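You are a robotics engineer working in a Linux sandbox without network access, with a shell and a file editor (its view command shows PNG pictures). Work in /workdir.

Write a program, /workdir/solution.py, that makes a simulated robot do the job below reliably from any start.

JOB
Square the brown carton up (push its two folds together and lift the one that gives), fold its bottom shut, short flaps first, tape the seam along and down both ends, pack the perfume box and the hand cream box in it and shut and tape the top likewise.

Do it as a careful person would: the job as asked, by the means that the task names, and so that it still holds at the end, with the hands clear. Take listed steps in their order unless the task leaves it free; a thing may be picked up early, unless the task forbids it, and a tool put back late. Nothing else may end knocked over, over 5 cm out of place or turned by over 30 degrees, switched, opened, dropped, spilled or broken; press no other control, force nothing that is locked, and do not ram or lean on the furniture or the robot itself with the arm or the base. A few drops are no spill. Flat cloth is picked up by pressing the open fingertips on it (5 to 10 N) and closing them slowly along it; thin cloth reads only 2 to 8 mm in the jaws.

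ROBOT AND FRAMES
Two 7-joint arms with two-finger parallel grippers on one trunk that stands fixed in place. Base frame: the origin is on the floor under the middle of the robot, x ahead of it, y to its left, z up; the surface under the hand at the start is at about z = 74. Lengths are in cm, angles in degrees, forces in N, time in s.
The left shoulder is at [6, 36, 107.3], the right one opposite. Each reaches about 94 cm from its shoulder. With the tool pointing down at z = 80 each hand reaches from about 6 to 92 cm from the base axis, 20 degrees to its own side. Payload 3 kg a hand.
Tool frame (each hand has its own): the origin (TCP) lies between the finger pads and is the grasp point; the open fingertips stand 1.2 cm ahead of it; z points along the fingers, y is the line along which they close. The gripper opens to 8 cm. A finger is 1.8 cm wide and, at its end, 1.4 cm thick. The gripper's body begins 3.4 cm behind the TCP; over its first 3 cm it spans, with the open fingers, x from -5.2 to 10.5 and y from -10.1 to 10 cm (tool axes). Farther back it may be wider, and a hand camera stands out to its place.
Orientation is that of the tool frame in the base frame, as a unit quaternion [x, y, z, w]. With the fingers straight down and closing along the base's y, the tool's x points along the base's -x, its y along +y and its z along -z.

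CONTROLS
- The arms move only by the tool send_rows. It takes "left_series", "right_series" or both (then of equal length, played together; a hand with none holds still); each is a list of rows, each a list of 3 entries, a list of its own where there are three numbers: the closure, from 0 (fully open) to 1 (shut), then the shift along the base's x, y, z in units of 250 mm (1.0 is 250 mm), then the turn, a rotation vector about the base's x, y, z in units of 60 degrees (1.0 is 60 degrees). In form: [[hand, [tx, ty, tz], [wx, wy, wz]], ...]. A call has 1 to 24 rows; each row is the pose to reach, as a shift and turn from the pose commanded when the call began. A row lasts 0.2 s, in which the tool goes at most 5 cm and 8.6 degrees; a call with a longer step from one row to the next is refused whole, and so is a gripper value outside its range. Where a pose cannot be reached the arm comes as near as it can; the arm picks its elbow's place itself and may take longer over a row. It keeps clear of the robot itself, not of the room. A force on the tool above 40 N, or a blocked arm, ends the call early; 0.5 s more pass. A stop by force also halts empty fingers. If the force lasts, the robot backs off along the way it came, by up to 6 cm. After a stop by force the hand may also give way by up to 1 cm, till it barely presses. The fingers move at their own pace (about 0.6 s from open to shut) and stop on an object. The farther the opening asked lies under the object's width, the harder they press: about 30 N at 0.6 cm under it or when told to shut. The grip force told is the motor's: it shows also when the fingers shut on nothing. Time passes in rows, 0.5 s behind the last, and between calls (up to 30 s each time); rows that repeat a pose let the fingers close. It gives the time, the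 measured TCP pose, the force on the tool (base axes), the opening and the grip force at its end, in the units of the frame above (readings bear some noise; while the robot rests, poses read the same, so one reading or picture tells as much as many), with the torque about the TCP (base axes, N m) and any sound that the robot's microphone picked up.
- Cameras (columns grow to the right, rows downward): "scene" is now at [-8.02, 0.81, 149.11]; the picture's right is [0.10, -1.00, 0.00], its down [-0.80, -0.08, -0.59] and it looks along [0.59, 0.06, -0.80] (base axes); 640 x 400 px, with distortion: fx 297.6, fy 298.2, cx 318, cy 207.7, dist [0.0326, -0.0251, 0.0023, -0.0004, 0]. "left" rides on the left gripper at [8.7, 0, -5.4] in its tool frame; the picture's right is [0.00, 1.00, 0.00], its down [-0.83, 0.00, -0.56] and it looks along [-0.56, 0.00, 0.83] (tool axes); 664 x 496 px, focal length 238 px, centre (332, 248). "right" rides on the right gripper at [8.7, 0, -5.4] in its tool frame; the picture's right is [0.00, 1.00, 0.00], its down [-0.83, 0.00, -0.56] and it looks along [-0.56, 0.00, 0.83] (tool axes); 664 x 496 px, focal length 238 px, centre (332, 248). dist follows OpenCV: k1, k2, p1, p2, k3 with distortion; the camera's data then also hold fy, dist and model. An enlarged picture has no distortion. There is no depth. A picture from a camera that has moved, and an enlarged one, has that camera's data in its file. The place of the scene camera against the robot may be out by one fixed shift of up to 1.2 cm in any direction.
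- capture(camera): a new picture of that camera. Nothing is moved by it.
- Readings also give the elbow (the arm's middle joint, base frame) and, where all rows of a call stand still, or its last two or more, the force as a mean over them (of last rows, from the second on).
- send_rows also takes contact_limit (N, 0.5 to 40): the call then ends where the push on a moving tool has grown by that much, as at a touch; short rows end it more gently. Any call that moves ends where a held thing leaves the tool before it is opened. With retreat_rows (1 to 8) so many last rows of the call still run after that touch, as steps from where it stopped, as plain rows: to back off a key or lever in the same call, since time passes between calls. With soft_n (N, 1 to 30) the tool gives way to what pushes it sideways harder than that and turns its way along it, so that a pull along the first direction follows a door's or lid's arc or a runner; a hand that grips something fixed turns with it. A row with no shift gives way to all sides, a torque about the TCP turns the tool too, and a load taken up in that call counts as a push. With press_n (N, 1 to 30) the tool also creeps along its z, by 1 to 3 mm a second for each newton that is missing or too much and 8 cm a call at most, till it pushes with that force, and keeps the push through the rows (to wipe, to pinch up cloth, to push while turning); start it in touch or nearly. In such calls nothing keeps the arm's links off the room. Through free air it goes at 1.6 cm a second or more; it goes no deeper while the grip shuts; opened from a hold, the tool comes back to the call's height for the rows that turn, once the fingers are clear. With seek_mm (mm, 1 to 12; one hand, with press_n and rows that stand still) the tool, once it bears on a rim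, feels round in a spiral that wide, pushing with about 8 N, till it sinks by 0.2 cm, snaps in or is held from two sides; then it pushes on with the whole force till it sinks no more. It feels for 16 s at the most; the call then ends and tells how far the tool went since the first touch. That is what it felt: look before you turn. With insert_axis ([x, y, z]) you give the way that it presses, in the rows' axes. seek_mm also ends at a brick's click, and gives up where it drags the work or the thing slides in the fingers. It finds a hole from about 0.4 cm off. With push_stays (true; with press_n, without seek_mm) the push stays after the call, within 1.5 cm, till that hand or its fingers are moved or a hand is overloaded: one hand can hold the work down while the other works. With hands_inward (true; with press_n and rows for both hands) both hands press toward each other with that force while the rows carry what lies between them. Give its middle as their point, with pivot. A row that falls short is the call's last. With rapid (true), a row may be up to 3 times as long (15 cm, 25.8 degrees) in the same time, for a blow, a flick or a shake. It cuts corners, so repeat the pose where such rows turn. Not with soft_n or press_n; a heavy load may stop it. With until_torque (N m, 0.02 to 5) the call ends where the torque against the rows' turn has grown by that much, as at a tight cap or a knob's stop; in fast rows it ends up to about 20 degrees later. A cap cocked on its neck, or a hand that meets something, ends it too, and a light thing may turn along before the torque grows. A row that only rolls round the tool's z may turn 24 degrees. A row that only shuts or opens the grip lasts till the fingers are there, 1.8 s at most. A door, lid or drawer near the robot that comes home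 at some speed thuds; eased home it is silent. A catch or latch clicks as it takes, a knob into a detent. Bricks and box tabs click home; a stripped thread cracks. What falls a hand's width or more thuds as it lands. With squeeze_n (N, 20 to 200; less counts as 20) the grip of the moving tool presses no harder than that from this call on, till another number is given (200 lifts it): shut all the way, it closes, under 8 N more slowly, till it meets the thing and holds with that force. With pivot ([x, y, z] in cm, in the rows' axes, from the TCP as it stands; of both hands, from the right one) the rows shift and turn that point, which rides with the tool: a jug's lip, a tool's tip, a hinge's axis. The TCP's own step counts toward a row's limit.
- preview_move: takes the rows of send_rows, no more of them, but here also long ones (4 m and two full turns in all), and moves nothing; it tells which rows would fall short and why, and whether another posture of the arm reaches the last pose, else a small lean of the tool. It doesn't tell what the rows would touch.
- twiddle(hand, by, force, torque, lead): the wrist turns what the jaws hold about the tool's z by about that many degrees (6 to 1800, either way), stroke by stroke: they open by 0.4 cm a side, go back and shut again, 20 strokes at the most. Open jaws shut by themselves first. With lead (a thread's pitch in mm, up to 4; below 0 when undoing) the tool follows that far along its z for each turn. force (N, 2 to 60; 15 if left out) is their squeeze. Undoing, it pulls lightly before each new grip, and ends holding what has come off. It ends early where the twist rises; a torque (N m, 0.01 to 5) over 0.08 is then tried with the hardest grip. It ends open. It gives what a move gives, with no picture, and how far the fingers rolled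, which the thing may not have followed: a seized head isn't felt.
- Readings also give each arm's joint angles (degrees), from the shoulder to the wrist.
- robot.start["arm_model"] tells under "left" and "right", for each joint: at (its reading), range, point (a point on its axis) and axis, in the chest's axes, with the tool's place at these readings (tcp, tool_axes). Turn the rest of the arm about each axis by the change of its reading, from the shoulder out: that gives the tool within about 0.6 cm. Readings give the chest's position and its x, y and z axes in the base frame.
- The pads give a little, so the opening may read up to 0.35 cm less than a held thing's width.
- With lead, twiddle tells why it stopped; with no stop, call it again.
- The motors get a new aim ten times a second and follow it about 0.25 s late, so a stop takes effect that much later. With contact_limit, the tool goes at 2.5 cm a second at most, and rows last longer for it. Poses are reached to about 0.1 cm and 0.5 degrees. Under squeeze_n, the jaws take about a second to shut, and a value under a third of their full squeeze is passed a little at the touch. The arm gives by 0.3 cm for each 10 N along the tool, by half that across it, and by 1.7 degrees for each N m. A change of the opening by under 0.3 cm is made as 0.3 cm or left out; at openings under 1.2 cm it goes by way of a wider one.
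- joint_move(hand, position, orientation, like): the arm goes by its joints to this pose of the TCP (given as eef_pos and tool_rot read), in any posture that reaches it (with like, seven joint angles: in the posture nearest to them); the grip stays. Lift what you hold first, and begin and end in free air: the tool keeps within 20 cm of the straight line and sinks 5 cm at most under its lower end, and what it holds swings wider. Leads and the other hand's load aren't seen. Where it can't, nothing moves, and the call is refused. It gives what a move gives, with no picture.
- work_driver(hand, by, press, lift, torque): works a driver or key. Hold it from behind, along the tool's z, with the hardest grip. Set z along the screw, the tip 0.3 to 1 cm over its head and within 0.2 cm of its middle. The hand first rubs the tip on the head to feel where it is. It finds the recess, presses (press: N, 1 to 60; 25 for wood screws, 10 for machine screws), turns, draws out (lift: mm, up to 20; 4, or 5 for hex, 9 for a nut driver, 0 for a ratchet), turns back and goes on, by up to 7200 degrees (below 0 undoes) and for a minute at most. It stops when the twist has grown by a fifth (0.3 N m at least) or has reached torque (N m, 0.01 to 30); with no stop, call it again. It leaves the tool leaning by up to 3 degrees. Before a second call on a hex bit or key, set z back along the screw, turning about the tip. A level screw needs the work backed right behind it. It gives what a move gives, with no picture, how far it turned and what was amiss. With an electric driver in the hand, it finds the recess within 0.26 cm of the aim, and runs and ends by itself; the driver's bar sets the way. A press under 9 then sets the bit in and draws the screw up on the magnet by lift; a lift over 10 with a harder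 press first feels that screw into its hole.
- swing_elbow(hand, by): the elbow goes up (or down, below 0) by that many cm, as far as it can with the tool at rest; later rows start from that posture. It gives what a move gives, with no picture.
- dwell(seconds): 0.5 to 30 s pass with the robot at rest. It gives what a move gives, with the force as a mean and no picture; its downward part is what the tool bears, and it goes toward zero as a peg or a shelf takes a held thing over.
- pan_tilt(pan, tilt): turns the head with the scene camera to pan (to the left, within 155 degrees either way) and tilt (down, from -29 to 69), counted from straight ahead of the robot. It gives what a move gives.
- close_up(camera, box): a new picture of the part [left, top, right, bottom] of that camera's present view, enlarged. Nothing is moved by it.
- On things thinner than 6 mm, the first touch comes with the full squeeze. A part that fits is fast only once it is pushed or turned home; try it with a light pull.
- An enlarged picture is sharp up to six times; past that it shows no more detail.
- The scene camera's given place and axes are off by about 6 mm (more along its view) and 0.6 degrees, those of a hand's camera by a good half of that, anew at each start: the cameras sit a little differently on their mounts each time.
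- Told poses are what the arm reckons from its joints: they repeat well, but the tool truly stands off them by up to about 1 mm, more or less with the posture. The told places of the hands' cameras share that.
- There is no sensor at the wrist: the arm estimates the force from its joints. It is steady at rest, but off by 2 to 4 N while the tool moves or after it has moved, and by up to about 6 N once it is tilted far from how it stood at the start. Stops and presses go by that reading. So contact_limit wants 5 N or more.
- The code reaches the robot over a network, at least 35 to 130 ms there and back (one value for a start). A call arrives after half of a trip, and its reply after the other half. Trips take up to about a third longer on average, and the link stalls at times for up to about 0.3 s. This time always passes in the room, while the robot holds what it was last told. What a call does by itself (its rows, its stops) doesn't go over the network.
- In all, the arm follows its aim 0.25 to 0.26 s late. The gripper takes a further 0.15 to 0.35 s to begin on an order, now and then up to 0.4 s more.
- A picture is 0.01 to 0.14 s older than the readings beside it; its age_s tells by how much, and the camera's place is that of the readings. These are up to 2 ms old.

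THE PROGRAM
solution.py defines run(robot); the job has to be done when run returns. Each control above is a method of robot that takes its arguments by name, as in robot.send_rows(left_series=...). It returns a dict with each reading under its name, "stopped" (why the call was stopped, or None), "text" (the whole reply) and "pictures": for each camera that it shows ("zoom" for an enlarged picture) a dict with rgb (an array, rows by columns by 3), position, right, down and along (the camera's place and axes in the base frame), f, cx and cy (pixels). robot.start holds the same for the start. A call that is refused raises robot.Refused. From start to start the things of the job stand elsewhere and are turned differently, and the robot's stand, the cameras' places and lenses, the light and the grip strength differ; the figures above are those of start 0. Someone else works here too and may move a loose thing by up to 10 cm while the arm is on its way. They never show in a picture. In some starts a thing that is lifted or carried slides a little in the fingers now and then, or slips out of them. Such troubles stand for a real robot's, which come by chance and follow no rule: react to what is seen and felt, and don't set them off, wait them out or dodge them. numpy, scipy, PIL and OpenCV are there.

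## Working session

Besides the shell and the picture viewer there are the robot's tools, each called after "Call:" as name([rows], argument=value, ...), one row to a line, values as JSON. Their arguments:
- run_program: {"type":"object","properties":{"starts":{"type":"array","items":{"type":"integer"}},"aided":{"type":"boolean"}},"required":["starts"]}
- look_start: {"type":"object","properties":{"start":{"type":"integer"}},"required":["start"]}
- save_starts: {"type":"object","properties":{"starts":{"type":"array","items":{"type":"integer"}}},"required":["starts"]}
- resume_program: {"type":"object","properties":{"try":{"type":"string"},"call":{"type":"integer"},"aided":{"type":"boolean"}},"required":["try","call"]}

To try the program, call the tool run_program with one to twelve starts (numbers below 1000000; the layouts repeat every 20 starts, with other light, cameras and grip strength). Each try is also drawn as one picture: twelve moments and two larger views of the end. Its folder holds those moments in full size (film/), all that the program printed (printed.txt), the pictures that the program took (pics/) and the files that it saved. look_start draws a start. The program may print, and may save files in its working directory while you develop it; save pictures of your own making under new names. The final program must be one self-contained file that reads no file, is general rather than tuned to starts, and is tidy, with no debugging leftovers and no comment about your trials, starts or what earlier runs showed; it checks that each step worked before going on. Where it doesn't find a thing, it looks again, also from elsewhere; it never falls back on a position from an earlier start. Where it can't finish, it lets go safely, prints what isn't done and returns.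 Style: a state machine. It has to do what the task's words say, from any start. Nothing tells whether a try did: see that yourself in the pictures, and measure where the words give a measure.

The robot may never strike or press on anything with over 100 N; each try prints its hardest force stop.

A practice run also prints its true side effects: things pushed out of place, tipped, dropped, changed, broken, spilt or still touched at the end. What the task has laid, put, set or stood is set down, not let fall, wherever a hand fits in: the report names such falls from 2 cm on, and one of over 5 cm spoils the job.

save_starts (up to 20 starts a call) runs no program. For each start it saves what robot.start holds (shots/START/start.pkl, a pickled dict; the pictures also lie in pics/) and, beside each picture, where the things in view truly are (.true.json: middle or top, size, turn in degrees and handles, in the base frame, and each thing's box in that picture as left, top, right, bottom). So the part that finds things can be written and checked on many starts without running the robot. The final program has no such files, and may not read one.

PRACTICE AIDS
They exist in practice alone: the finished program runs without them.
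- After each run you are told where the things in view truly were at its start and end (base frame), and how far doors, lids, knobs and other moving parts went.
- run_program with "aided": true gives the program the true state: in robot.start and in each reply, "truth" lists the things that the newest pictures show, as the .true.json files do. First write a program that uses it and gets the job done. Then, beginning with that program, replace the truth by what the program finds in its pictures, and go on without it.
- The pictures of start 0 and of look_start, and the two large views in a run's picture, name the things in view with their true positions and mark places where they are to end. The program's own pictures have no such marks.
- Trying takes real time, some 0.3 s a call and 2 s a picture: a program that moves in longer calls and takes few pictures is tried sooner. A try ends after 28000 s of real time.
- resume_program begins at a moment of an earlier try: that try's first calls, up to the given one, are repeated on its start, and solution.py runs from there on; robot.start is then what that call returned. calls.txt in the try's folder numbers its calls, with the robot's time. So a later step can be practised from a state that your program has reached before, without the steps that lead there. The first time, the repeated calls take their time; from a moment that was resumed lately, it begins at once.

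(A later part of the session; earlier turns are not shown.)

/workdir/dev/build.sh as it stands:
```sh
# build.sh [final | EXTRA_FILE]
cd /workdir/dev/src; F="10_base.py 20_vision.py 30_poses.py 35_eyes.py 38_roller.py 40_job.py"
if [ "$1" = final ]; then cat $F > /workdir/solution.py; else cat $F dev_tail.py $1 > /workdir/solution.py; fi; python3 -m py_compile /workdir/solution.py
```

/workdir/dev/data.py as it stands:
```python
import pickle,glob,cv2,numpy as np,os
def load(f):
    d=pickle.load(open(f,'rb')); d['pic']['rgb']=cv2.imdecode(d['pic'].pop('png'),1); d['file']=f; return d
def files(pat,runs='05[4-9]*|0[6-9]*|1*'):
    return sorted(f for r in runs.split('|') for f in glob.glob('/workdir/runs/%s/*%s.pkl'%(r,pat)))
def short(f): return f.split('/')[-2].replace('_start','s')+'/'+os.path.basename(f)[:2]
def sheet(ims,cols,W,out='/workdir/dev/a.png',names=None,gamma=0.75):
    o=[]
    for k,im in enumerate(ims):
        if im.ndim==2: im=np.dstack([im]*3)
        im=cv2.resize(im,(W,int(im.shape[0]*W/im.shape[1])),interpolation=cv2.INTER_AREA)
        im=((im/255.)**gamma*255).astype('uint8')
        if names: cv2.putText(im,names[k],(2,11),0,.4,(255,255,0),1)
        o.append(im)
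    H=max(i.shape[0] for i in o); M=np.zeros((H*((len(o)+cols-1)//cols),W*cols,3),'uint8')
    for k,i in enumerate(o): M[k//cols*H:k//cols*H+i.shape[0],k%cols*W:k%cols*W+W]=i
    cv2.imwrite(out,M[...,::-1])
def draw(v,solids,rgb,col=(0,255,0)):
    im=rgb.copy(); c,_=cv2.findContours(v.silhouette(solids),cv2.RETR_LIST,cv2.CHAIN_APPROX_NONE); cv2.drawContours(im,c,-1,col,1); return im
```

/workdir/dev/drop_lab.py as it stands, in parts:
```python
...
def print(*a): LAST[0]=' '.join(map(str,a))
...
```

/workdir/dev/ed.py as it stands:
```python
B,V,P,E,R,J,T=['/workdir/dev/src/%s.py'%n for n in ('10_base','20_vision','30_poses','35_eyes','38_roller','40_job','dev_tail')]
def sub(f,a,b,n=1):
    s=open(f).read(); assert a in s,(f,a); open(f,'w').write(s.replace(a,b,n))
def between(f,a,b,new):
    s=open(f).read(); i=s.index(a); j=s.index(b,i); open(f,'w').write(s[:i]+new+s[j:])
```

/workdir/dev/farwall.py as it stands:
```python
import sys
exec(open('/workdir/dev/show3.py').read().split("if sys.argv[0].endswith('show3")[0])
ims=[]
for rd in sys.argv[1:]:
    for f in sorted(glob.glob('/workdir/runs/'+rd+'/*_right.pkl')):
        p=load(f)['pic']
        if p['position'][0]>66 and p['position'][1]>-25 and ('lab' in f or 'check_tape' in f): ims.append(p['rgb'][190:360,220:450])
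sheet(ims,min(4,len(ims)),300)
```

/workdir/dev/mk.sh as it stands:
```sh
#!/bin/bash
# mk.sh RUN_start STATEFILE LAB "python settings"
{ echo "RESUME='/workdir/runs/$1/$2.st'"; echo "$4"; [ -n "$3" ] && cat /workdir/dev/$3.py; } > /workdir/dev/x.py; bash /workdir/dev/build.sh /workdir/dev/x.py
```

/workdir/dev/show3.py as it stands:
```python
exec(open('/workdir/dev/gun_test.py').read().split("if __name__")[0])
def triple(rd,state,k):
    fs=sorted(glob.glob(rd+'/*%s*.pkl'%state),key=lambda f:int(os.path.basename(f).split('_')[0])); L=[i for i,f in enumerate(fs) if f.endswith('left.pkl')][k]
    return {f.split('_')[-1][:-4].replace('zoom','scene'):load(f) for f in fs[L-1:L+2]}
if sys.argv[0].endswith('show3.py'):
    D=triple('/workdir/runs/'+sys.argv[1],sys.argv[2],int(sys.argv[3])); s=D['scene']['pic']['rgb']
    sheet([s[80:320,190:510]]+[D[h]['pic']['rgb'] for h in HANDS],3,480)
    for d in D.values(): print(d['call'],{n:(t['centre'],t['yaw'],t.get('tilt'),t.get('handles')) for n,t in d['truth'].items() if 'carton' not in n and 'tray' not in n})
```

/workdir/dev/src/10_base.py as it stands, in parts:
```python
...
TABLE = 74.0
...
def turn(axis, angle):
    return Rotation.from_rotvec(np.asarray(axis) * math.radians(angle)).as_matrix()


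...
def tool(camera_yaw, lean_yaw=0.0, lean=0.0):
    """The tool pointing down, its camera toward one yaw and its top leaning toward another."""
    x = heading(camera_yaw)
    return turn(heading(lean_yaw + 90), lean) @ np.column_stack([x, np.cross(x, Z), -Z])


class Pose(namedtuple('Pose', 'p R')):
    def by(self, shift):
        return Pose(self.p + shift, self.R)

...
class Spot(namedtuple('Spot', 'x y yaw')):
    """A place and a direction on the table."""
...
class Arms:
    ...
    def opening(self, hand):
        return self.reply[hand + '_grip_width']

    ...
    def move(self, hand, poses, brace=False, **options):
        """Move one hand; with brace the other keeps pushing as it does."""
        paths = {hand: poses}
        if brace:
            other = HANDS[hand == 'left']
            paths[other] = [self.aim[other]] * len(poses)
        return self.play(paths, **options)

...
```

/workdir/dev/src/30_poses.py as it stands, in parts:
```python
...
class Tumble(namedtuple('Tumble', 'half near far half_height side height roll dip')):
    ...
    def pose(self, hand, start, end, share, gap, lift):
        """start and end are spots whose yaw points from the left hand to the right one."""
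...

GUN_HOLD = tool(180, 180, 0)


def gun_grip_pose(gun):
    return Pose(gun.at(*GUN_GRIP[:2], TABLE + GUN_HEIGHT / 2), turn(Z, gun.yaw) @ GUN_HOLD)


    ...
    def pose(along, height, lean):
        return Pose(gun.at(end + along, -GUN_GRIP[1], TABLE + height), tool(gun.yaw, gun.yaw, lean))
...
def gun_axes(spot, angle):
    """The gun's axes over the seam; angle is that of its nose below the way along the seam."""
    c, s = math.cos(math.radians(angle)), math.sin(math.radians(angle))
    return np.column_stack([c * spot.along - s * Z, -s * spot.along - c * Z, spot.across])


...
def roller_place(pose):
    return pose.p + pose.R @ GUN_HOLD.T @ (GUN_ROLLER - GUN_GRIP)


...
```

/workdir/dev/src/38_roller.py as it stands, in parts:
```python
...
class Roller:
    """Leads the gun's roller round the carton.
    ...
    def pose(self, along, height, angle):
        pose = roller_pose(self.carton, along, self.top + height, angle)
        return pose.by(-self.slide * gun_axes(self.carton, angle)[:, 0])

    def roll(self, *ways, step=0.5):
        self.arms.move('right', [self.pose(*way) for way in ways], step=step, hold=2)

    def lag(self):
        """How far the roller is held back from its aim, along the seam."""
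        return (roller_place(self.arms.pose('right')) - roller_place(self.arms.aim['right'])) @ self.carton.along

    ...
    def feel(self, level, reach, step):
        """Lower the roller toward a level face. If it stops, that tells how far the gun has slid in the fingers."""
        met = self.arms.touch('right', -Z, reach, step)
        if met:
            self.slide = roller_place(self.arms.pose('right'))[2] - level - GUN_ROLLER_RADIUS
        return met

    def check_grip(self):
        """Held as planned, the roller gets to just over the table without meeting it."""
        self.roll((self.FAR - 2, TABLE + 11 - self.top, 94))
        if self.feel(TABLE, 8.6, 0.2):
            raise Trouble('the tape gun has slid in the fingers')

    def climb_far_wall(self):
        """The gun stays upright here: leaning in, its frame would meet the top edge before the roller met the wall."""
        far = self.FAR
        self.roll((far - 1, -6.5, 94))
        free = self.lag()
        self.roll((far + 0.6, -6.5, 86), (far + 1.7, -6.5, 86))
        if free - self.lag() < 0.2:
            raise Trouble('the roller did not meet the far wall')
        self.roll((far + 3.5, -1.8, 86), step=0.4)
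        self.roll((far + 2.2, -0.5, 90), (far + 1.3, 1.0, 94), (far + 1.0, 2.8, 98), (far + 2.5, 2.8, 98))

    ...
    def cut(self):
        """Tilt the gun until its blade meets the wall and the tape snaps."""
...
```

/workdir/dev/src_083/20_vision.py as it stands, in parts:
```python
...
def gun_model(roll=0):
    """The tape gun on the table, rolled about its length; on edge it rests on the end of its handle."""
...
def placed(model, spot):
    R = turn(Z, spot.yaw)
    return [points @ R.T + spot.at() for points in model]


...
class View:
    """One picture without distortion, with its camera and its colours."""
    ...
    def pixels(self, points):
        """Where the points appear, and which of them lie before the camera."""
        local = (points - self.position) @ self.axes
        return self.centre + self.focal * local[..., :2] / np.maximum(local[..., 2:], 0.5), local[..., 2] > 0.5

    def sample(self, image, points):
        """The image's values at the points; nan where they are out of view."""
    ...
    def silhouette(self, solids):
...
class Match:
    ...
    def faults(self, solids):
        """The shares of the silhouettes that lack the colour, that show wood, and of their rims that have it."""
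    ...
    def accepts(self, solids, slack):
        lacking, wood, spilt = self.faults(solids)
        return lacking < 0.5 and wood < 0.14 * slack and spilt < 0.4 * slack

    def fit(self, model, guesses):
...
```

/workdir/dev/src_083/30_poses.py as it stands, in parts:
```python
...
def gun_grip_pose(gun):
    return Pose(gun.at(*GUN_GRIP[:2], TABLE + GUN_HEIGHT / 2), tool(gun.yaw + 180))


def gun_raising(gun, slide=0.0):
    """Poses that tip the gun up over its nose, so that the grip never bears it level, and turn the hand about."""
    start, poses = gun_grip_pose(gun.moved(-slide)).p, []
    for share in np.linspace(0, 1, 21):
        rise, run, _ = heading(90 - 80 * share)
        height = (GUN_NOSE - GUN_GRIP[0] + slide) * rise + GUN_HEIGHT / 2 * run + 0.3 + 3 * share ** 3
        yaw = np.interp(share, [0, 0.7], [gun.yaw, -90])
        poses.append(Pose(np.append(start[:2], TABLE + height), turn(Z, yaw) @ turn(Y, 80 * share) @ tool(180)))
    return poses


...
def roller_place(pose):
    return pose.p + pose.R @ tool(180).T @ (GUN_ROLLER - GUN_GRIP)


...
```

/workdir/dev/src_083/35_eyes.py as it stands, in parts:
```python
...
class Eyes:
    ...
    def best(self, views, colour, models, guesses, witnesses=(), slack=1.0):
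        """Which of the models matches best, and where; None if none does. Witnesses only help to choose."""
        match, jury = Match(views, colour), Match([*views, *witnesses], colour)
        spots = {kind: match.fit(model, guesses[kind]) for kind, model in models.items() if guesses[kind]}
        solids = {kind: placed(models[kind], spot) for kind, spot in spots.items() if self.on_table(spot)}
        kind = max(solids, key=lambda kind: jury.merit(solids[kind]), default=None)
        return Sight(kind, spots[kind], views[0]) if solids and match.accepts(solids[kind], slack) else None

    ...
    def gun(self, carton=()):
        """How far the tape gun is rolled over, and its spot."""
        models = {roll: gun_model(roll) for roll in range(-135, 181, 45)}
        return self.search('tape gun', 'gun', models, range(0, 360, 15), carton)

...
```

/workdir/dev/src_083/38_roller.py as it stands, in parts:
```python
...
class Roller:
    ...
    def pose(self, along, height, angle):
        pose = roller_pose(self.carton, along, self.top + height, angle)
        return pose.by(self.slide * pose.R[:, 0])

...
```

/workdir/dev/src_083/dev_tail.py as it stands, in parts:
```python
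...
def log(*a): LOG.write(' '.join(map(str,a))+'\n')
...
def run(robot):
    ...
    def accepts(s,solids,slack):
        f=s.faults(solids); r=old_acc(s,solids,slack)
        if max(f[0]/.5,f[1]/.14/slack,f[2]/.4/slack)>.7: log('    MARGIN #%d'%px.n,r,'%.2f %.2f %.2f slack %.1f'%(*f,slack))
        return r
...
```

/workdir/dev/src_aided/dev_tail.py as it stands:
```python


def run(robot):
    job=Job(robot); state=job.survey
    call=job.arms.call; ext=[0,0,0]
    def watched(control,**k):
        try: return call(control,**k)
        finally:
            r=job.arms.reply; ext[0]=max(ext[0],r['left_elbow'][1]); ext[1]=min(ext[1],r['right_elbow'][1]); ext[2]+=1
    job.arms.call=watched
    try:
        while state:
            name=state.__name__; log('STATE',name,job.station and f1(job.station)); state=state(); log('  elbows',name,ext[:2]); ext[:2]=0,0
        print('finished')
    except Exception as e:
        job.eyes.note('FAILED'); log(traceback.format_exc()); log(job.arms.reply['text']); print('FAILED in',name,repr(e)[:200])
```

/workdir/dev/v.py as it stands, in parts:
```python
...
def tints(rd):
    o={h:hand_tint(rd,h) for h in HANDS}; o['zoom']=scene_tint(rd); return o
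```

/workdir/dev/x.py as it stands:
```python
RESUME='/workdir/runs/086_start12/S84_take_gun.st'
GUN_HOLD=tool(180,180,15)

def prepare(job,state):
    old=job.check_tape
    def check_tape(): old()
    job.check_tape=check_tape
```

```bash
cd /workdir; grep "roll\|touch\|share\|Trace\|Error\|   #\|STATE" runs/089_start12/log.txt | sed -E 's/\(0.0s\)//; s/elbows.*//' | cut -c1-110
```

```text
STATE #84 t=177 take_gun 
   #92 send_rows [] stopped in row 11 (right hand): the held thing left the tool; the commanded pose is now th
STATE #92 t=197 recover 
STATE #96 t=203 inspect 
STATE #100 t=205 fetch_gun 
STATE #107 t=227 inspect 
STATE #111 t=232 fetch_gun 
STATE #114 t=232 take_gun 
STATE #122 t=260 tape 
    roll [-14.6 -6.3 94.0] lag -0.08 dz 0.00 F[-0.5 2.2 -5.5] w2.21 g20 slide 0.00 0 
    touch False right z 94.54 w2.21 
    roll [-13.6 -6.5 94.0] lag -0.07 dz 0.02 F[0.8 1.7 -6.4] w2.21 g19 slide 0.00 0 
    roll [-10.9 -6.5 86.0] lag -0.63 dz 0.08 F[5.5 4.0 -6.7] w2.29 g20 slide 0.00 0 
    roll [-9.1 -1.8 86.0] lag -0.69 dz 0.09 F[5.4 3.2 -7.3] w2.47 g20 slide 0.00 1 
    roll [-10.1 2.8 98.0] lag -0.06 dz 0.01 F[2.5 2.9 -6.0] w2.21 g20 slide 0.00 0 
    touch True right z 110.87 w2.21 
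    roll [-5.0 1.1 98.0] lag -0.20 dz 0.12 F[3.4 1.4 0.7] w2.21 g20 slide 0.06 1 
    roll [9.0 0.9 130.0] lag -0.25 dz 0.04 F[3.9 2.6 0.3] w2.21 g20 slide 0.06 1 
    roll [14.1 -1.7 158.0] lag 0.06 dz -0.07 F[3.0 2.8 -3.4] w2.21 g20 slide 0.06 0 
    roll [13.1 -1.7 158.0] lag 0.03 dz -0.09 F[0.2 1.6 -4.7] w2.21 g20 slide 0.06 0 
    roll [12.8 -1.7 158.0] lag 0.01 dz -0.14 F[0.1 2.2 -3.9] w2.21 g20 slide 0.06 0 
    roll [12.6 -1.7 158.0] lag 0.12 dz -0.10 F[-0.3 0.9 -4.5] w2.21 g20 slide 0.06 1 
    roll [12.3 -1.7 158.0] lag 0.29 dz -0.08 F[-2.5 -1.0 -3.6] w2.21 g20 slide 0.06 1 
    roll [12.1 -1.7 158.0] lag 0.31 dz -0.10 F[-5.6 0.2 -3.3] w2.26 g19 slide 0.06 0 
    roll [11.7 -5.5 158.0] lag 0.33 dz -0.11 F[-4.4 -0.1 -2.7] w2.29 g20 slide 0.06 1 
    roll [11.4 -5.5 146.0] lag 0.18 dz -0.06 F[-2.7 -1.0 -5.9] w2.37 g20 slide 0.06 0 
    roll [11.2 -5.5 139.0] lag 0.19 dz -0.08 F[-1.1 0.6 -7.0] w2.39 g20 slide 0.06 0 
   #153 send_rows ['heard: snap'] None
    roll [11.2 -5.5 134.0] lag 0.37 dz -0.08 F[-5.8 -1.0 -3.9] w2.39 g20 slide 0.06 0 
    roll [15.1 -5.5 125.0] lag 0.02 dz -0.12 F[2.4 2.9 -7.1] w2.34 g20 slide 0.06 0 
STATE #155 t=352 return_gun 
   #157 send_rows [] stopped in row 8 (right hand): the held thing left the tool; the commanded pose is now th
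STATE #157 t=356 recover 
STATE #161 t=366 inspect 
STATE #165 t=368 fetch_gun 
STATE #172 t=392 inspect 
STATE #176 t=398 fetch_gun 
STATE #179 t=398 check_tape 
    share 1.00 
    share 1.00 
    share 0.48 
```

```bash
cd /workdir; cat dev/tails.py; python3 dev/tails.py '086_start1*'
```

```text
import sys; sys.path.insert(0,'/workdir/dev')
from data import *
ims=[];names=[]
for r in sys.argv[1:]:
  for d in sorted(glob.glob('/workdir/runs/'+r)):
    al=sorted(glob.glob(d+'/*.pkl'))
    for i,f in enumerate(al):
        if f.endswith('right.pkl') and ('check_tape' in f or 'probe' in f and i==len(al)-1):
            z=[g for g in al[:i] if g.endswith('zoom.pkl')][-1]; im=load(z)['pic']['rgb']; h,w=im.shape[:2]; k=min(h,w)*0.33
            ims+=[cv2.resize(im[int(h/2-k*.8):int(h/2+k*1.0),int(w/2-k):int(w/2+k)],(200,180)),cv2.resize(load(f)['pic']['rgb'][190:390,225:445],(200,180))]; names+=[d[-11:].replace('start','')+' '+os.path.basename(f)[:3],'']
sheet(ims,min(len(ims),8),150 if len(ims)>4 else 250,names=names,gamma=.65)
```

View /workdir/dev/a.png

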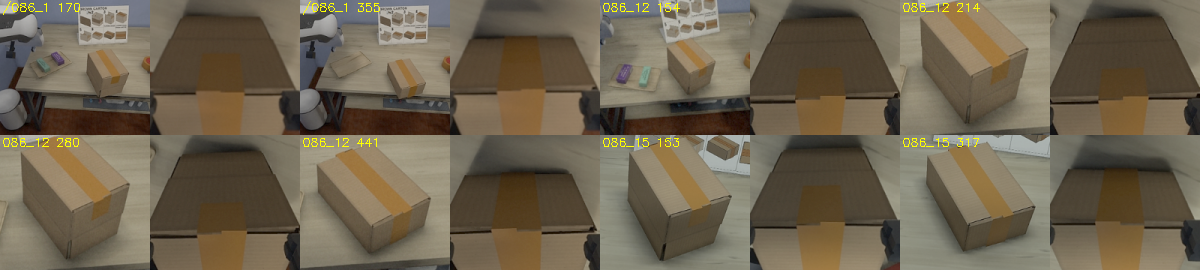

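```bash
cd /workdir; cat > dev/climb_lab.py <<'EOF'

def prepare(job,state):
    job.VISITS=dict.fromkeys(['inspect','recover','take_gun','tape','fetch_gun','set_carton','put_down','check_tape','return_gun'],200)
    a=job.arms; todo=list(VARIANTS); best=[0]
    def climb(r):
        far=r.FAR; name,ways=todo.pop(0); ang=ways[0][2]
        a.move('right',[r.pose(far-1,ways[0][1],ang+6)],step=1,hold=3); free=r.lag(); out=[]
        for w in ways:
            a.move('right',[r.pose(far+w[0],w[1],w[2])],step=0.4,hold=2)
            snd=' '.join(l[6:] for l in a.reply['text'].split('\n') if 'heard' in l)
            out.append('%.1f/%.1f d%.2f w%.2f%s'%(w[0],w[1],free-r.lag(),a.opening('right'),snd))
        log('VAR',name,' | '.join(out))
        a.move('right',[r.pose(*w) for w in ((far + 2.2, -0.5, 90), (far + 1.3, 1.0, 94), (far + 1.0, 2.8, 98), (far + 2.5, 2.8, 98))],step=.5,hold=2)
    Roller.climb_far_wall=climb
    sh=View.share
    def share(*x): best[0]=sh(*x); return best[0]
    View.share=share; old=job.check_tape
    def check_tape():
        old()
        return job.take_gun if todo and best[0]<0.8 else None
    job.check_tape=check_tape
def ramp(i0,i1,h0,h1,a0,a1,n=7): return [(i0*.5,h0,a0)]+[tuple(x) for x in np.linspace([i0,h0,a0],[i1,h1,a1],n)]
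VARIANTS=eval(VAR)
EOF
bash dev/mk.sh 086_start12 S93_tape climb_lab "VAR='''[('low',ramp(1.5,3.5,-8.3,-1.8,86,86,9)),('rub',ramp(1.5,2.3,-6.5,-2.5,86,86,5)+ramp(2.3,2.8,-2.5,-7,86,84,5)[2:]+ramp(2.8,3.8,-7,-1.8,84,84,5)[2:]),('steep',ramp(1.5,3.5,-7,-1.8,78,78,7))]'''"
```

```text
(no output)
```

Call:
resume_program(try="086_start12", call=93)

```text
start 12: the program ran to its end; ended at 374 s after 71 calls; force stops 0; side effects: none; picture: runs/090_start12/film.png
truly, at the start (base frame, cm): brown carton middle [63.9, -15.5, 74.2], turned -69.0 degrees; perfume box middle [58.6, 21.3, 76.4], turned 164.0 degrees; brown carton inside top [59.9, -17.0, 81.8], turned -69.0 degrees; hand cream box middle [55.8, 9.6, 76.2], turned 169.0 degrees; wooden tray middle [57.2, 15.5, 74.6], turned -103.0 degrees; brown carton front bottom flap middle [55.8, -18.5, 74.2], turned to 0.0 degrees (shut 90.0, open 0.0); brown carton left bottom flap middle [54.9, -15.1, 74.8], turned to 0.0 degrees (shut 90.0, open 0.0); brown carton back bottom flap middle [61.1, -32.6, 75.1], turned to 0.0 degrees (shut 90.0, open 0.0); brown carton left wall middle [62.6, -12.2, 74.8], turned to 2.0 degrees (shut 90.0, open 0.0); brown carton back wall middle [69.2, -29.5, 75.1], turned to 178.0 degrees (shut 90.0, open 0.0); brown carton left top flap middle [70.4, -9.3, 74.8], turned to 0.0 degrees (shut 90.0, open 0.0); brown carton front top flap middle [72.0, -12.5, 74.2], turned to 0.0 degrees (shut 90.0, open 0.0); brown carton back top flap middle [77.2, -26.5, 75.1], turned to 0.0 degrees (shut 90.0, open 0.0); red tape gun middle [58.6, -55.5, 76.9], turned 8.0 degrees
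truly, at the end (base frame, cm): brown carton middle [52.4, -8.0, 86.4], turned -155.0 degrees; perfume box middle [58.6, 21.3, 76.4], turned 164.0 degrees; brown carton inside top [55.7, -14.9, 90.6], turned -155.0 degrees; hand cream box middle [55.8, 9.6, 76.2], turned 169.0 degrees; brown carton right bottom flap middle [49.2, -17.8, 90.5], turned to 95.1 degrees (shut 90.0, open 0.0); brown carton right wall middle [45.8, -19.6, 86.4], turned to 92.2 degrees (shut 90.0, open 0.0); brown carton back bottom flap middle [57.8, -18.2, 91.2], turned to 90.4 degrees (shut 90.0, open 0.0); brown carton back wall middle [59.5, -21.6, 86.4], turned to 87.8 degrees (shut 90.0, open 0.0); red tape gun middle [58.2, -56.1, 76.9], turned 8.0 degrees; brown carton front bottom flap middle [54.0, -11.4, 91.2], turned to 90.4 degrees (shut 90.0, open 0.0); wooden tray middle [57.2, 15.5, 74.6], turned -103.0 degrees; brown carton right top flap middle [45.8, -19.5, 78.2], turned to -0.0 degrees (shut 90.0, open 0.0); brown carton left bottom flap middle [62.7, -11.8, 90.7], turned to 92.4 degrees (shut 90.0, open 0.0); brown carton back top flap middle [59.4, -21.6, 77.8], turned to 0.7 degrees (shut 90.0, open 0.0)
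truly, parts that move: brown carton front bottom flap turns from 90 (shut) to 0 (open) degrees: 0 at the start, 0 to 90.4 on the way, 90.4 at the end; brown carton left bottom flap turns from 90 (shut) to 0 (open) degrees: 0 at the start, 0 to 92.4 on the way, 92.4 at the end; brown carton back bottom flap turns from 90 (shut) to 0 (open) degrees: 0 at the start, 0 to 90.4 on the way, 90.4 at the end; brown carton left wall turns from 90 (shut) to 0 (open) degrees: 2 at the start, 2 to 92.3 on the way, 92.2 at the end; brown carton back wall turns from 90 (shut) to 0 (open) degrees: 178 at the start, 87.7 to 178 on the way, 87.8 at the end; brown carton left top flap turns from 90 (shut) to 0 (open) degrees: 0 at the start, 0 to 0 on the way, 0 at the end; brown carton front top flap turns from 90 (shut) to 0 (open) degrees: 0 at the start, -0.4 to 1.1 on the way, 1 at the end; brown carton back top flap turns from 90 (shut) to 0 (open) degrees: 0 at the start, 0 to 2 on the way, 0.7 at the end
return_gun: stopped in row 17 (right hand): the held thing left the tool; the commanded pose is now the measured one
```

```bash
cd /workdir; grep "VAR\|share\|Trace\|Error\|   #" runs/090_start12/log.txt | cut -c1-500
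```

```text
VAR low 0.8/-8.3 d0.45 w2.21 | 1.5/-8.3 d0.42 w2.29 | 1.8/-7.5 d0.45 w2.29 | 2.0/-6.7 d0.46 w2.34 | 2.2/-5.9 d0.48 w2.34 | 2.5/-5.1 d0.48 w2.39 | 2.8/-4.2 d0.55 w2.39 rip | 3.0/-3.4 d0.52 w2.42 | 3.2/-2.6 d0.51 w2.47 rip | 3.5/-1.8 d0.53 w2.50
   #133 send_rows ['heard: snap'] None
   #137 send_rows [] stopped in row 17 (right hand): the held thing left the tool; the commanded pose is now the measured one
    share 1.00 (0.0s)
    share 1.00 (0.0s)
    share 0.94 (0.0s)
```

```bash
cd /workdir
cat > /tmp/e.py <<'EOF'
exec(open('/workdir/dev/ed.py').read())
sub(P,"GUN_HOLD = tool(180, 180, 0)\n\n\n","")
sub(P,"turn(Z, gun.yaw) @ GUN_HOLD)","tool(gun.yaw + 180))")
sub(P,"GUN_HOLD.T","tool(180).T"); sub(P,"GUN_HOLD","tool(180)",5)
sub(R,"pose.by(-self.slide * gun_axes(self.carton, angle)[:, 0])","pose.by(self.slide * pose.R[:, 0])")
sub(R,"""        self.roll((self.FAR - 2, TABLE + 11 - self.top, 94))
        if self.feel(TABLE, 8.6, 0.2):""","""        self.roll((self.FAR - 1.3, TABLE + 11 - self.top, 90))
        if self.feel(TABLE, 9.4, 0.2) and self.slide > 1:""")
sub(R,"self.roll((far - 1, -6.5, 94))","self.roll((far - 1, -8.1, 90))")
sub(R,"self.roll((far + 0.6, -6.5, 86), (far + 1.7, -6.5, 86))","self.roll((far + 0.6, -8.1, 86), (far + 1.6, -8.1, 86))")
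EOF
python3 /tmp/e.py
cat > dev/toptail_lab.py <<'EOF'

def prepare(job,state):
    a=job.arms; dn,cut,cl=Roller.descend_near_wall,Roller.cut,Roller.climb_far_wall
    def descend(r):
        if r.top<88: return dn(r)
        r.roll((r.NEAR-1.6,r.TOP-0.3,140),(r.NEAR-0.8,r.TOP-0.25,145),(r.NEAR+0.6,r.TOP-0.5,150),(r.NEAR+2.5,-0.5,150),(r.NEAR+4,-5.5,125))
    Roller.descend_near_wall=descend; Roller.cut=lambda r:cut(r) if r.top<88 else None
    def climb(r):
        if r.top>88: return cl(r)
        far=r.FAR; a.move('right',[r.pose(far-1,-8.1,90)],step=1,hold=3); free=r.lag(); out=[]
        for w in [(0.6,-8.1,86)]+[tuple(x) for x in np.linspace([1.6,-8.1,86],[3.5,-1.8,86],10)]:
            a.move('right',[r.pose(far+w[0],w[1],w[2])],step=0.4,hold=2)
            out.append('%.1f/%.1f d%.2f%s'%(w[0],w[1],free-r.lag(),' '.join(l[6:] for l in a.reply['text'].split('\n') if 'heard' in l)))
        log('VAR',' | '.join(out))
        a.move('right',[r.pose(*w) for w in ((far + 2.2, -0.5, 90), (far + 1.3, 1.0, 94), (far + 1.0, 2.8, 98), (far + 2.5, 2.8, 98))],step=.5,hold=2)
    Roller.climb_far_wall=climb
    old=job.check_tape
    def check_tape():
        old(); return job.turn_onto_end if job.top>88 else None
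    job.check_tape=check_tape
EOF
bash dev/mk.sh 086_start12 S93_tape toptail_lab ""
```

```text
(no output)
```

Call:
resume_program(try="086_start12", call=93)

```text
start 12: the program ran to its end; ended at 711 s after 211 calls; force stops 0; side effects: none; picture: runs/091_start12/film.png
truly, at the start (base frame, cm): brown carton middle [63.9, -15.5, 74.2], turned -69.0 degrees; perfume box middle [58.6, 21.3, 76.4], turned 164.0 degrees; brown carton inside top [59.9, -17.0, 81.8], turned -69.0 degrees; hand cream box middle [55.8, 9.6, 76.2], turned 169.0 degrees; wooden tray middle [57.2, 15.5, 74.6], turned -103.0 degrees; brown carton front bottom flap middle [55.8, -18.5, 74.2], turned to 0.0 degrees (shut 90.0, open 0.0); brown carton left bottom flap middle [54.9, -15.1, 74.8], turned to 0.0 degrees (shut 90.0, open 0.0); brown carton back bottom flap middle [61.1, -32.6, 75.1], turned to 0.0 degrees (shut 90.0, open 0.0); brown carton left wall middle [62.6, -12.2, 74.8], turned to 2.0 degrees (shut 90.0, open 0.0); brown carton back wall middle [69.2, -29.5, 75.1], turned to 178.0 degrees (shut 90.0, open 0.0); brown carton left top flap middle [70.4, -9.3, 74.8], turned to 0.0 degrees (shut 90.0, open 0.0); brown carton front top flap middle [72.0, -12.5, 74.2], turned to 0.0 degrees (shut 90.0, open 0.0); brown carton back top flap middle [77.2, -26.5, 75.1], turned to 0.0 degrees (shut 90.0, open 0.0); red tape gun middle [58.6, -55.5, 76.9], turned 8.0 degrees
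truly, at the end (base frame, cm): brown carton middle [52.0, -8.3, 79.0], turned 25.0 degrees; brown carton left top flap middle [48.4, -18.7, 83.1], turned to 94.5 degrees (shut 90.0, open 0.0); brown carton back top flap middle [56.4, -19.0, 83.8], turned to 90.4 degrees (shut 90.0, open 0.0); red tape gun middle [59.3, -56.0, 76.9], turned 8.0 degrees; wooden tray middle [57.2, 15.5, 74.6], turned -103.0 degrees; brown carton left wall middle [44.9, -20.2, 79.0], turned to 92.1 degrees (shut 90.0, open 0.0); brown carton back wall middle [58.0, -22.4, 79.0], turned to 87.9 degrees (shut 90.0, open 0.0); brown carton front top flap middle [53.7, -11.8, 83.8], turned to 90.3 degrees (shut 90.0, open 0.0); brown carton right top flap middle [61.6, -12.1, 83.3], turned to 91.2 degrees (shut 90.0, open 0.0)
truly, parts that move: brown carton front bottom flap turns from 90 (shut) to 0 (open) degrees: 0 at the start, 0 to 90.4 on the way, 90 at the end; brown carton left bottom flap turns from 90 (shut) to 0 (open) degrees: 0 at the start, 0 to 92.4 on the way, 89.7 at the end; brown carton back bottom flap turns from 90 (shut) to 0 (open) degrees: 0 at the start, 0 to 90.4 on the way, 90 at the end; brown carton left wall turns from 90 (shut) to 0 (open) degrees: 2 at the start, 2 to 92.3 on the way, 92.1 at the end; brown carton back wall turns from 90 (shut) to 0 (open) degrees: 178 at the start, 87.7 to 178 on the way, 87.9 at the end; brown carton left top flap turns from 90 (shut) to 0 (open) degrees: 0 at the start, 0 to 157.5 on the way, 94.5 at the end; brown carton front top flap turns from 90 (shut) to 0 (open) degrees: 0 at the start, -94.1 to 90.3 on the way, 90.3 at the end; brown carton back top flap turns from 90 (shut) to 0 (open) degrees: 0 at the start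, -93.9 to 90.4 on the way, 90.4 at the end
the tape on the bottom has gaps
```

```bash
cd /workdir; grep "VAR\|share\|Trace\|Error\|   #\|touch" runs/091_start12/log.txt | cut -c1-400; python3 dev/farwall.py 091_start12
```

```text
    touch False right z 93.57 w2.21 (0.0s)
    touch True right z 110.92 w2.21 (0.0s)
   #116 send_rows ['heard: snap'] None
    touch True right z 77.44 w2.21 (0.0s)
    share 1.00 (0.0s)
    share 0.00 (0.0s)
    share 0.91 (0.0s)
    touch True left z 77.47 w5.02 (0.0s)
    share 0.24 (0.0s)
    touch True left z 80.90 w4.08 (0.0s)
    share 0.27 (0.0s)
    touch False right z 93.48 w2.21 (0.0s)
   #259 send_rows ['heard: snap, rip'] None
VAR 0.6/-8.1 d0.44 | 1.6/-8.1 d0.47 rip | 1.8/-7.4 d0.47 | 2.0/-6.7 d0.48 | 2.2/-6.0 d0.51 | 2.4/-5.3 d0.52 | 2.7/-4.6 d0.51 snap, rip | 2.9/-3.9 d0.59 | 3.1/-3.2 d0.56 rip | 3.3/-2.5 d0.57 | 3.5/-1.8 d0.53
    touch True right z 103.31 w2.21 (0.0s)
   #281 send_rows ['heard: rip, snap, rip'] None
   #284 send_rows ['heard: snap'] None
    touch True right z 77.48 w2.21 (0.0s)
    share 1.00 (0.0s)
    share 1.00 (0.0s)
    share 1.00 (0.0s)
```

View /workdir/dev/a.png

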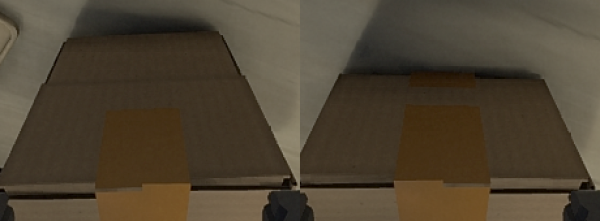

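```bash
cd /workdir; python3 - <<'EOF'
import sys; sys.argv=['x']
exec(open('/workdir/dev/show3.py').read().split("if sys.argv[0].endswith('show3")[0])
rd='/workdir/runs/086_start19'; d=pickle.load(open(rd+'/S115_fetch_gun.st','rb')); tints,shift,top=d['eyes'][:3]
v=View(load(glob.glob(rd+'/123_*.pkl')[0])['pic'],tints['scene'],shift)
S=placed(gun_model(45),Spot(81.8,-53.9,257.2)); print(v.light.shape,v.silhouette(S).sum(),v.pixels(np.vstack(S).mean(0))[0], v.pixels(np.vstack(S))[0].min(0))
EOF
```

```text
(397, 640) 412 [683.90634422 271.90122905] [597.77370782 227.1009684 ]
```

```bash
cd /workdir; cat > /tmp/e.py <<'EOF'
exec(open('/workdir/dev/ed.py').read())
sub(V,"""        lacking, wood, spilt = self.faults(solids)
        return lacking < 0.5""","""        lacking, wood, spilt = self.faults(solids)
        in_view = any(np.isfinite(view.sample(view.light, np.vstack(solids))).mean() > 0.4 for view in self.views)
        return in_view and lacking < 0.5""")
EOF
python3 /tmp/e.py; sed -i "s/if max(f\[0\]\/.5,f\[1\]\/.14\/slack,f\[2\]\/.4\/slack)>.7:/if max(f[0]\/.5,f[1]\/.14\/slack,f[2]\/.4\/slack)>.8 and f[0]<.8:/" dev/src/dev_tail.py; bash dev/build.sh
```

```text
(no output)
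```

Call:
run_program(starts=[19,1,14,6], aided=true)

```text
start 19: the program ran to its end; ended at 868 s after 375 calls; force stops 0; side effects: none; picture: runs/092_start19/film.png
truly, at the start (base frame, cm): brown carton middle [52.6, -14.5, 74.2], turned -71.0 degrees; perfume box middle [53.5, 26.1, 76.4], turned -136.0 degrees; brown carton inside top [48.6, -15.8, 81.8], turned -71.0 degrees; hand cream box middle [62.2, 17.8, 76.2], turned -131.0 degrees; brown carton left wall middle [51.5, -11.1, 74.8], turned to 2.0 degrees (shut 90.0, open 0.0); brown carton left bottom flap middle [43.7, -13.8, 74.8], turned to 0.0 degrees (shut 90.0, open 0.0); brown carton front bottom flap middle [44.4, -17.3, 74.2], turned to 0.0 degrees (shut 90.0, open 0.0); wooden tray middle [57.8, 21.9, 74.6], turned -43.0 degrees; brown carton back wall middle [57.5, -28.6, 75.1], turned to 178.0 degrees (shut 90.0, open 0.0); brown carton back bottom flap middle [49.3, -31.5, 75.1], turned to 0.0 degrees (shut 90.0, open 0.0); brown carton left top flap middle [59.3, -8.5, 74.8], turned to 0.0 degrees (shut 90.0, open 0.0); brown carton front top flap middle [60.8, -11.6, 74.2], turned to 0.0 degrees (shut 90.0, open 0.0); brown carton back top flap middle [65.7, -25.8, 75.1], turned to 0.0 degrees (shut 90.0, open 0.0)
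truly, at the end (base frame, cm): brown carton middle [52.2, -6.0, 79.0], turned 25.0 degrees; red tape gun middle [50.8, -52.7, 76.9], turned -13.0 degrees; wooden tray middle [57.8, 21.9, 74.6], turned -43.0 degrees; brown carton left top flap middle [49.1, -15.8, 83.2], turned to 93.3 degrees (shut 90.0, open 0.0); brown carton back top flap middle [57.7, -16.2, 83.8], turned to 90.4 degrees (shut 90.0, open 0.0); brown carton left wall middle [45.7, -17.6, 79.0], turned to 87.5 degrees (shut 90.0, open 0.0); brown carton back wall middle [59.4, -19.6, 79.0], turned to 92.5 degrees (shut 90.0, open 0.0); brown carton front top flap middle [53.9, -9.5, 83.8], turned to 90.4 degrees (shut 90.0, open 0.0)
truly, parts that move: brown carton left wall turns from 90 (shut) to 0 (open) degrees: 2 at the start, 2 to 135 on the way, 87.5 at the end; brown carton left bottom flap turns from 90 (shut) to 0 (open) degrees: 0 at the start, 0 to 155.9 on the way, 90.4 at the end; brown carton front bottom flap turns from 90 (shut) to 0 (open) degrees: 0 at the start, 0 to 90.4 on the way, 90 at the end; brown carton back wall turns from 90 (shut) to 0 (open) degrees: 178 at the start, 45 to 178 on the way, 92.5 at the end; brown carton back bottom flap turns from 90 (shut) to 0 (open) degrees: 0 at the start, 0 to 90.4 on the way, 90 at the end; brown carton left top flap turns from 90 (shut) to 0 (open) degrees: 0 at the start, 0 to 155.8 on the way, 93.3 at the end; brown carton front top flap turns from 90 (shut) to 0 (open) degrees: 0 at the start, -94 to 90.4 on the way, 90.4 at the end; brown carton back top flap turns from 90 (shut) to 0 (open) degrees: 0 at the start, -93.1 to 90.4 on the way, 90.4 at the end
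tape: stopped in row 7 (right hand): the held thing left the tool; the commanded pose is now the measured one
The carton is packed and taped.

start 1: the program ran to its end; ended at 728 s after 317 calls; force stops 0; side effects: none; picture: runs/092_start1/film.png
truly, at the start (base frame, cm): brown carton middle [70.1, -10.1, 74.2], turned -70.0 degrees; perfume box middle [77.6, 17.5, 76.4], turned 36.0 degrees; brown carton inside top [66.1, -11.5, 81.8], turned -70.0 degrees; hand cream box middle [70.1, 26.9, 76.2], turned 41.0 degrees; brown carton back bottom flap middle [67.0, -27.1, 75.1], turned to 0.0 degrees (shut 90.0, open 0.0); brown carton back wall middle [75.1, -24.2, 75.1], turned to 178.0 degrees (shut 90.0, open 0.0); brown carton front bottom flap middle [62.0, -13.0, 74.2], turned to 0.0 degrees (shut 90.0, open 0.0); brown carton left bottom flap middle [61.1, -9.6, 74.8], turned to 0.0 degrees (shut 90.0, open 0.0); brown carton left wall middle [68.9, -6.8, 74.8], turned to 2.0 degrees (shut 90.0, open 0.0); wooden tray middle [73.9, 22.2, 74.6], turned 129.0 degrees; red tape gun middle [72.1, -49.7, 76.9], turned -13.0 degrees; brown carton back top flap middle [83.2, -21.3, 75.1], turned to 0.0 degrees (shut 90.0, open 0.0); brown carton front top flap middle [78.2, -7.2, 74.2], turned to 0.0 degrees (shut 90.0, open 0.0); brown carton left top flap middle [76.7, -4.0, 74.8], turned to 0.0 degrees (shut 90.0, open 0.0)
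truly, at the end (base frame, cm): brown carton middle [57.4, -8.3, 79.0], turned 17.0 degrees; brown carton left top flap middle [52.8, -17.7, 83.1], turned to 94.0 degrees (shut 90.0, open 0.0); brown carton back top flap middle [61.2, -19.2, 83.8], turned to 90.4 degrees (shut 90.0, open 0.0); brown carton left wall middle [49.2, -18.9, 79.0], turned to 88.6 degrees (shut 90.0, open 0.0); brown carton back wall middle [62.3, -22.9, 79.0], turned to 91.4 degrees (shut 90.0, open 0.0); brown carton front top flap middle [58.5, -11.9, 83.8], turned to 90.5 degrees (shut 90.0, open 0.0)
truly, parts that move: brown carton back bottom flap turns from 90 (shut) to 0 (open) degrees: 0 at the start, 0 to 90.5 on the way, 90 at the end; brown carton back wall turns from 90 (shut) to 0 (open) degrees: 178 at the start, 45 to 178 on the way, 91.4 at the end; brown carton front bottom flap turns from 90 (shut) to 0 (open) degrees: 0 at the start, 0 to 90.5 on the way, 90 at the end; brown carton left bottom flap turns from 90 (shut) to 0 (open) degrees: 0 at the start, 0 to 155.8 on the way, 90.4 at the end; brown carton left wall turns from 90 (shut) to 0 (open) degrees: 2 at the start, 2 to 135 on the way, 88.6 at the end; brown carton back top flap turns from 90 (shut) to 0 (open) degrees: 0 at the start, -93.7 to 90.4 on the way, 90.4 at the end; brown carton front top flap turns from 90 (shut) to 0 (open) degrees: 0 at the start, -93.4 to 90.5 on the way, 90.5 at the end; brown carton left top flap turns from 90 (shut) to 0 (open) degrees: 0 at the start, 0 to 157 on the way, 94 at the end
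The carton is packed and taped.

start 14: the program ran to its end; ended at 741 s after 315 calls; force stops 0; side effects: none; picture: runs/092_start14/film.png
truly, at the start (base frame, cm): brown carton middle [52.1, -13.4, 74.2], turned -84.0 degrees; perfume box middle [64.6, 18.6, 76.4], turned 124.0 degrees; brown carton inside top [48.0, -13.9, 81.8], turned -84.0 degrees; hand cream box middle [55.0, 11.4, 76.2], turned 129.0 degrees; wooden tray middle [59.8, 15.0, 74.6], turned -143.0 degrees; red tape gun middle [52.8, -47.2, 76.9], turned 16.0 degrees; brown carton back wall middle [53.8, -28.3, 75.1], turned to 178.0 degrees (shut 90.0, open 0.0); brown carton back top flap middle [62.4, -27.4, 75.1], turned to 0.0 degrees (shut 90.0, open 0.0); brown carton back bottom flap middle [45.3, -29.3, 75.1], turned to 0.0 degrees (shut 90.0, open 0.0); brown carton front top flap middle [60.7, -12.5, 74.2], turned to 0.0 degrees (shut 90.0, open 0.0); brown carton front bottom flap middle [43.6, -14.4, 74.2], turned to 0.0 degrees (shut 90.0, open 0.0); brown carton left wall middle [51.7, -10.0, 74.8], turned to 2.0 degrees (shut 90.0, open 0.0); brown carton left top flap middle [59.9, -9.0, 74.8], turned to 0.0 degrees (shut 90.0, open 0.0); brown carton left bottom flap middle [43.6, -10.9, 74.8], turned to 0.0 degrees (shut 90.0, open 0.0); carton leaflet middle [90.8, -23.7, 87.3], turned -85.0 degrees
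truly, at the end (base frame, cm): brown carton middle [52.3, -7.2, 79.0], turned 26.0 degrees; red tape gun middle [52.9, -47.0, 76.9], turned 16.0 degrees; brown carton left top flap middle [48.9, -17.6, 83.2], turned to 93.0 degrees (shut 90.0, open 0.0); brown carton back top flap middle [56.9, -17.8, 83.8], turned to 90.4 degrees (shut 90.0, open 0.0); brown carton left wall middle [45.4, -19.2, 79.0], turned to 92.0 degrees (shut 90.0, open 0.0); wooden tray middle [59.8, 15.0, 74.6], turned -143.0 degrees; brown carton back wall middle [58.6, -21.2, 79.0], turned to 88.0 degrees (shut 90.0, open 0.0); brown carton front top flap middle [54.0, -10.7, 83.8], turned to 90.4 degrees (shut 90.0, open 0.0)
truly, parts that move: brown carton back wall turns from 90 (shut) to 0 (open) degrees: 178 at the start, 47.1 to 178 on the way, 88 at the end; brown carton back top flap turns from 90 (shut) to 0 (open) degrees: 0 at the start, -94.3 to 90.4 on the way, 90.4 at the end; brown carton back bottom flap turns from 90 (shut) to 0 (open) degrees: 0 at the start, 0 to 90.4 on the way, 90 at the end; brown carton front top flap turns from 90 (shut) to 0 (open) degrees: 0 at the start, -93.2 to 90.5 on the way, 90.4 at the end; brown carton front bottom flap turns from 90 (shut) to 0 (open) degrees: 0 at the start, 0 to 90.5 on the way, 90 at the end; brown carton left wall turns from 90 (shut) to 0 (open) degrees: 2 at the start, 2 to 132.9 on the way, 92 at the end; brown carton left top flap turns from 90 (shut) to 0 (open) degrees: 0 at the start, 0 to 155.1 on the way, 93 at the end; brown carton left bottom flap turns from 90 (shut) to 0 (open) degrees: 0 at the start, 0 to 154.6 on the way, 89.8 at the end
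return_gun: stopped in row 19 (right hand): the held thing left the tool; the commanded pose is now the measured one
The carton is packed and taped.

start 6: the program ran to its end; ended at 701 s after 299 calls; force stops 0; side effects: none; picture: runs/092_start6/film.png
truly, at the start (base frame, cm): brown carton middle [46.7, -8.9, 74.2], turned -107.0 degrees; perfume box middle [54.6, 26.5, 76.4], turned 114.0 degrees; brown carton inside top [42.6, -7.6, 81.8], turned -107.0 degrees; hand cream box middle [43.8, 21.3, 76.2], turned 119.0 degrees; brown carton back top flap middle [50.5, -25.7, 75.1], turned to 0.0 degrees (shut 90.0, open 0.0); brown carton back wall middle [42.3, -23.2, 75.1], turned to 178.0 degrees (shut 90.0, open 0.0); brown carton front top flap middle [54.9, -11.4, 74.2], turned to 0.0 degrees (shut 90.0, open 0.0); brown carton left top flap middle [55.6, -7.9, 74.8], turned to 0.0 degrees (shut 90.0, open 0.0); wooden tray middle [49.2, 23.9, 74.6], turned -154.0 degrees; brown carton left wall middle [47.7, -5.5, 74.8], turned to 2.0 degrees (shut 90.0, open 0.0); brown carton back bottom flap middle [34.0, -20.6, 75.1], turned to 0.0 degrees (shut 90.0, open 0.0); brown carton front bottom flap middle [38.4, -6.3, 74.2], turned to 0.0 degrees (shut 90.0, open 0.0); brown carton left bottom flap middle [39.8, -3.1, 74.8], turned to 0.0 degrees (shut 90.0, open 0.0); red tape gun middle [50.8, -50.8, 76.9], turned -3.0 degrees; carton leaflet middle [90.5, -25.0, 87.3], turned -84.0 degrees
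truly, at the end (base frame, cm): brown carton middle [52.6, -6.0, 79.0], turned 26.0 degrees; red tape gun middle [51.5, -51.5, 76.9], turned -4.0 degrees; wooden tray middle [49.2, 23.9, 74.6], turned -154.0 degrees; brown carton left top flap middle [49.1, -16.4, 83.3], turned to 92.1 degrees (shut 90.0, open 0.0); brown carton back top flap middle [57.1, -16.7, 83.8], turned to 90.4 degrees (shut 90.0, open 0.0); brown carton left wall middle [45.6, -17.9, 79.0], turned to 92.3 degrees (shut 90.0, open 0.0); brown carton back wall middle [58.7, -20.1, 79.0], turned to 87.7 degrees (shut 90.0, open 0.0); brown carton front top flap middle [54.3, -9.4, 83.8], turned to 90.4 degrees (shut 90.0, open 0.0)
truly, parts that move: brown carton back top flap turns from 90 (shut) to 0 (open) degrees: 0 at the start, -93.4 to 90.4 on the way, 90.4 at the end; brown carton back wall turns from 90 (shut) to 0 (open) degrees: 178 at the start, 45 to 178 on the way, 87.7 at the end; brown carton front top flap turns from 90 (shut) to 0 (open) degrees: 0 at the start, -93.6 to 90.4 on the way, 90.4 at the end; brown carton left top flap turns from 90 (shut) to 0 (open) degrees: 0 at the start, 0 to 153.8 on the way, 92.1 at the end; brown carton left wall turns from 90 (shut) to 0 (open) degrees: 2 at the start, 2 to 135 on the way, 92.3 at the end; brown carton back bottom flap turns from 90 (shut) to 0 (open) degrees: 0 at the start, 0 to 90.4 on the way, 90 at the end; brown carton front bottom flap turns from 90 (shut) to 0 (open) degrees: 0 at the start, 0 to 90.4 on the way, 90 at the end; brown carton left bottom flap turns from 90 (shut) to 0 (open) degrees: 0 at the start, 0 to 154.4 on the way, 89.7 at the end
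The carton is packed and taped.
```

```bash
cd /workdir; bash dev/sum.sh 092; grep -H MARGIN runs/092*/log.txt | sed 's/runs.092_start//; s/.log.txt: *MARGIN//' | cut -c1-50 | head -20
```

```text
092_start1 ppQUslgCgTrceboPkPkslgCgTrc. grip ['37'] shares 1.00 1.00 1.00 0.22 0.23 1.00 1.00 1.00 maxerr [1.01, 0.41, 3.5] elbow 38
092_start14 ppQUslgTr!FFceboPkPkslgTrc. grip ['35'] shares 1.00 1.00 1.00 0.20 0.22 1.00 1.00 1.00 maxerr [0.31, 0.21, 3.1] elbow 41
        #127 send_rows [] stopped in row 19 (right hand): the held thing left the tool; the commanded pose is now the measured one
092_start19 ppQUslgT!FFFFgCgCgTrceboPkPkslgTrc. grip ['39'] shares 1.00 1.00 1.00 0.20 0.21 1.00 1.00 1.00 maxerr [0.55, 0.55, 3.1] elbow 43
        #93 send_rows [] stopped in row 7 (right hand): the held thing left the tool; the commanded pose is now the measured one
092_start6 ppQUslgTrceboPkPkslgTrc. grip ['20'] shares 1.00 1.00 0.91 0.20 0.20 1.00 1.00 1.00 maxerr [0.42, 0.23, 3.9] elbow 42
```

```bash
cd /workdir; ls runs | tail -6; cp -r dev/src dev/src_092; python3 dev/tails.py '092_start*'
```

```text
090_start12
091_start12
092_start1
092_start14
092_start19
092_start6
```

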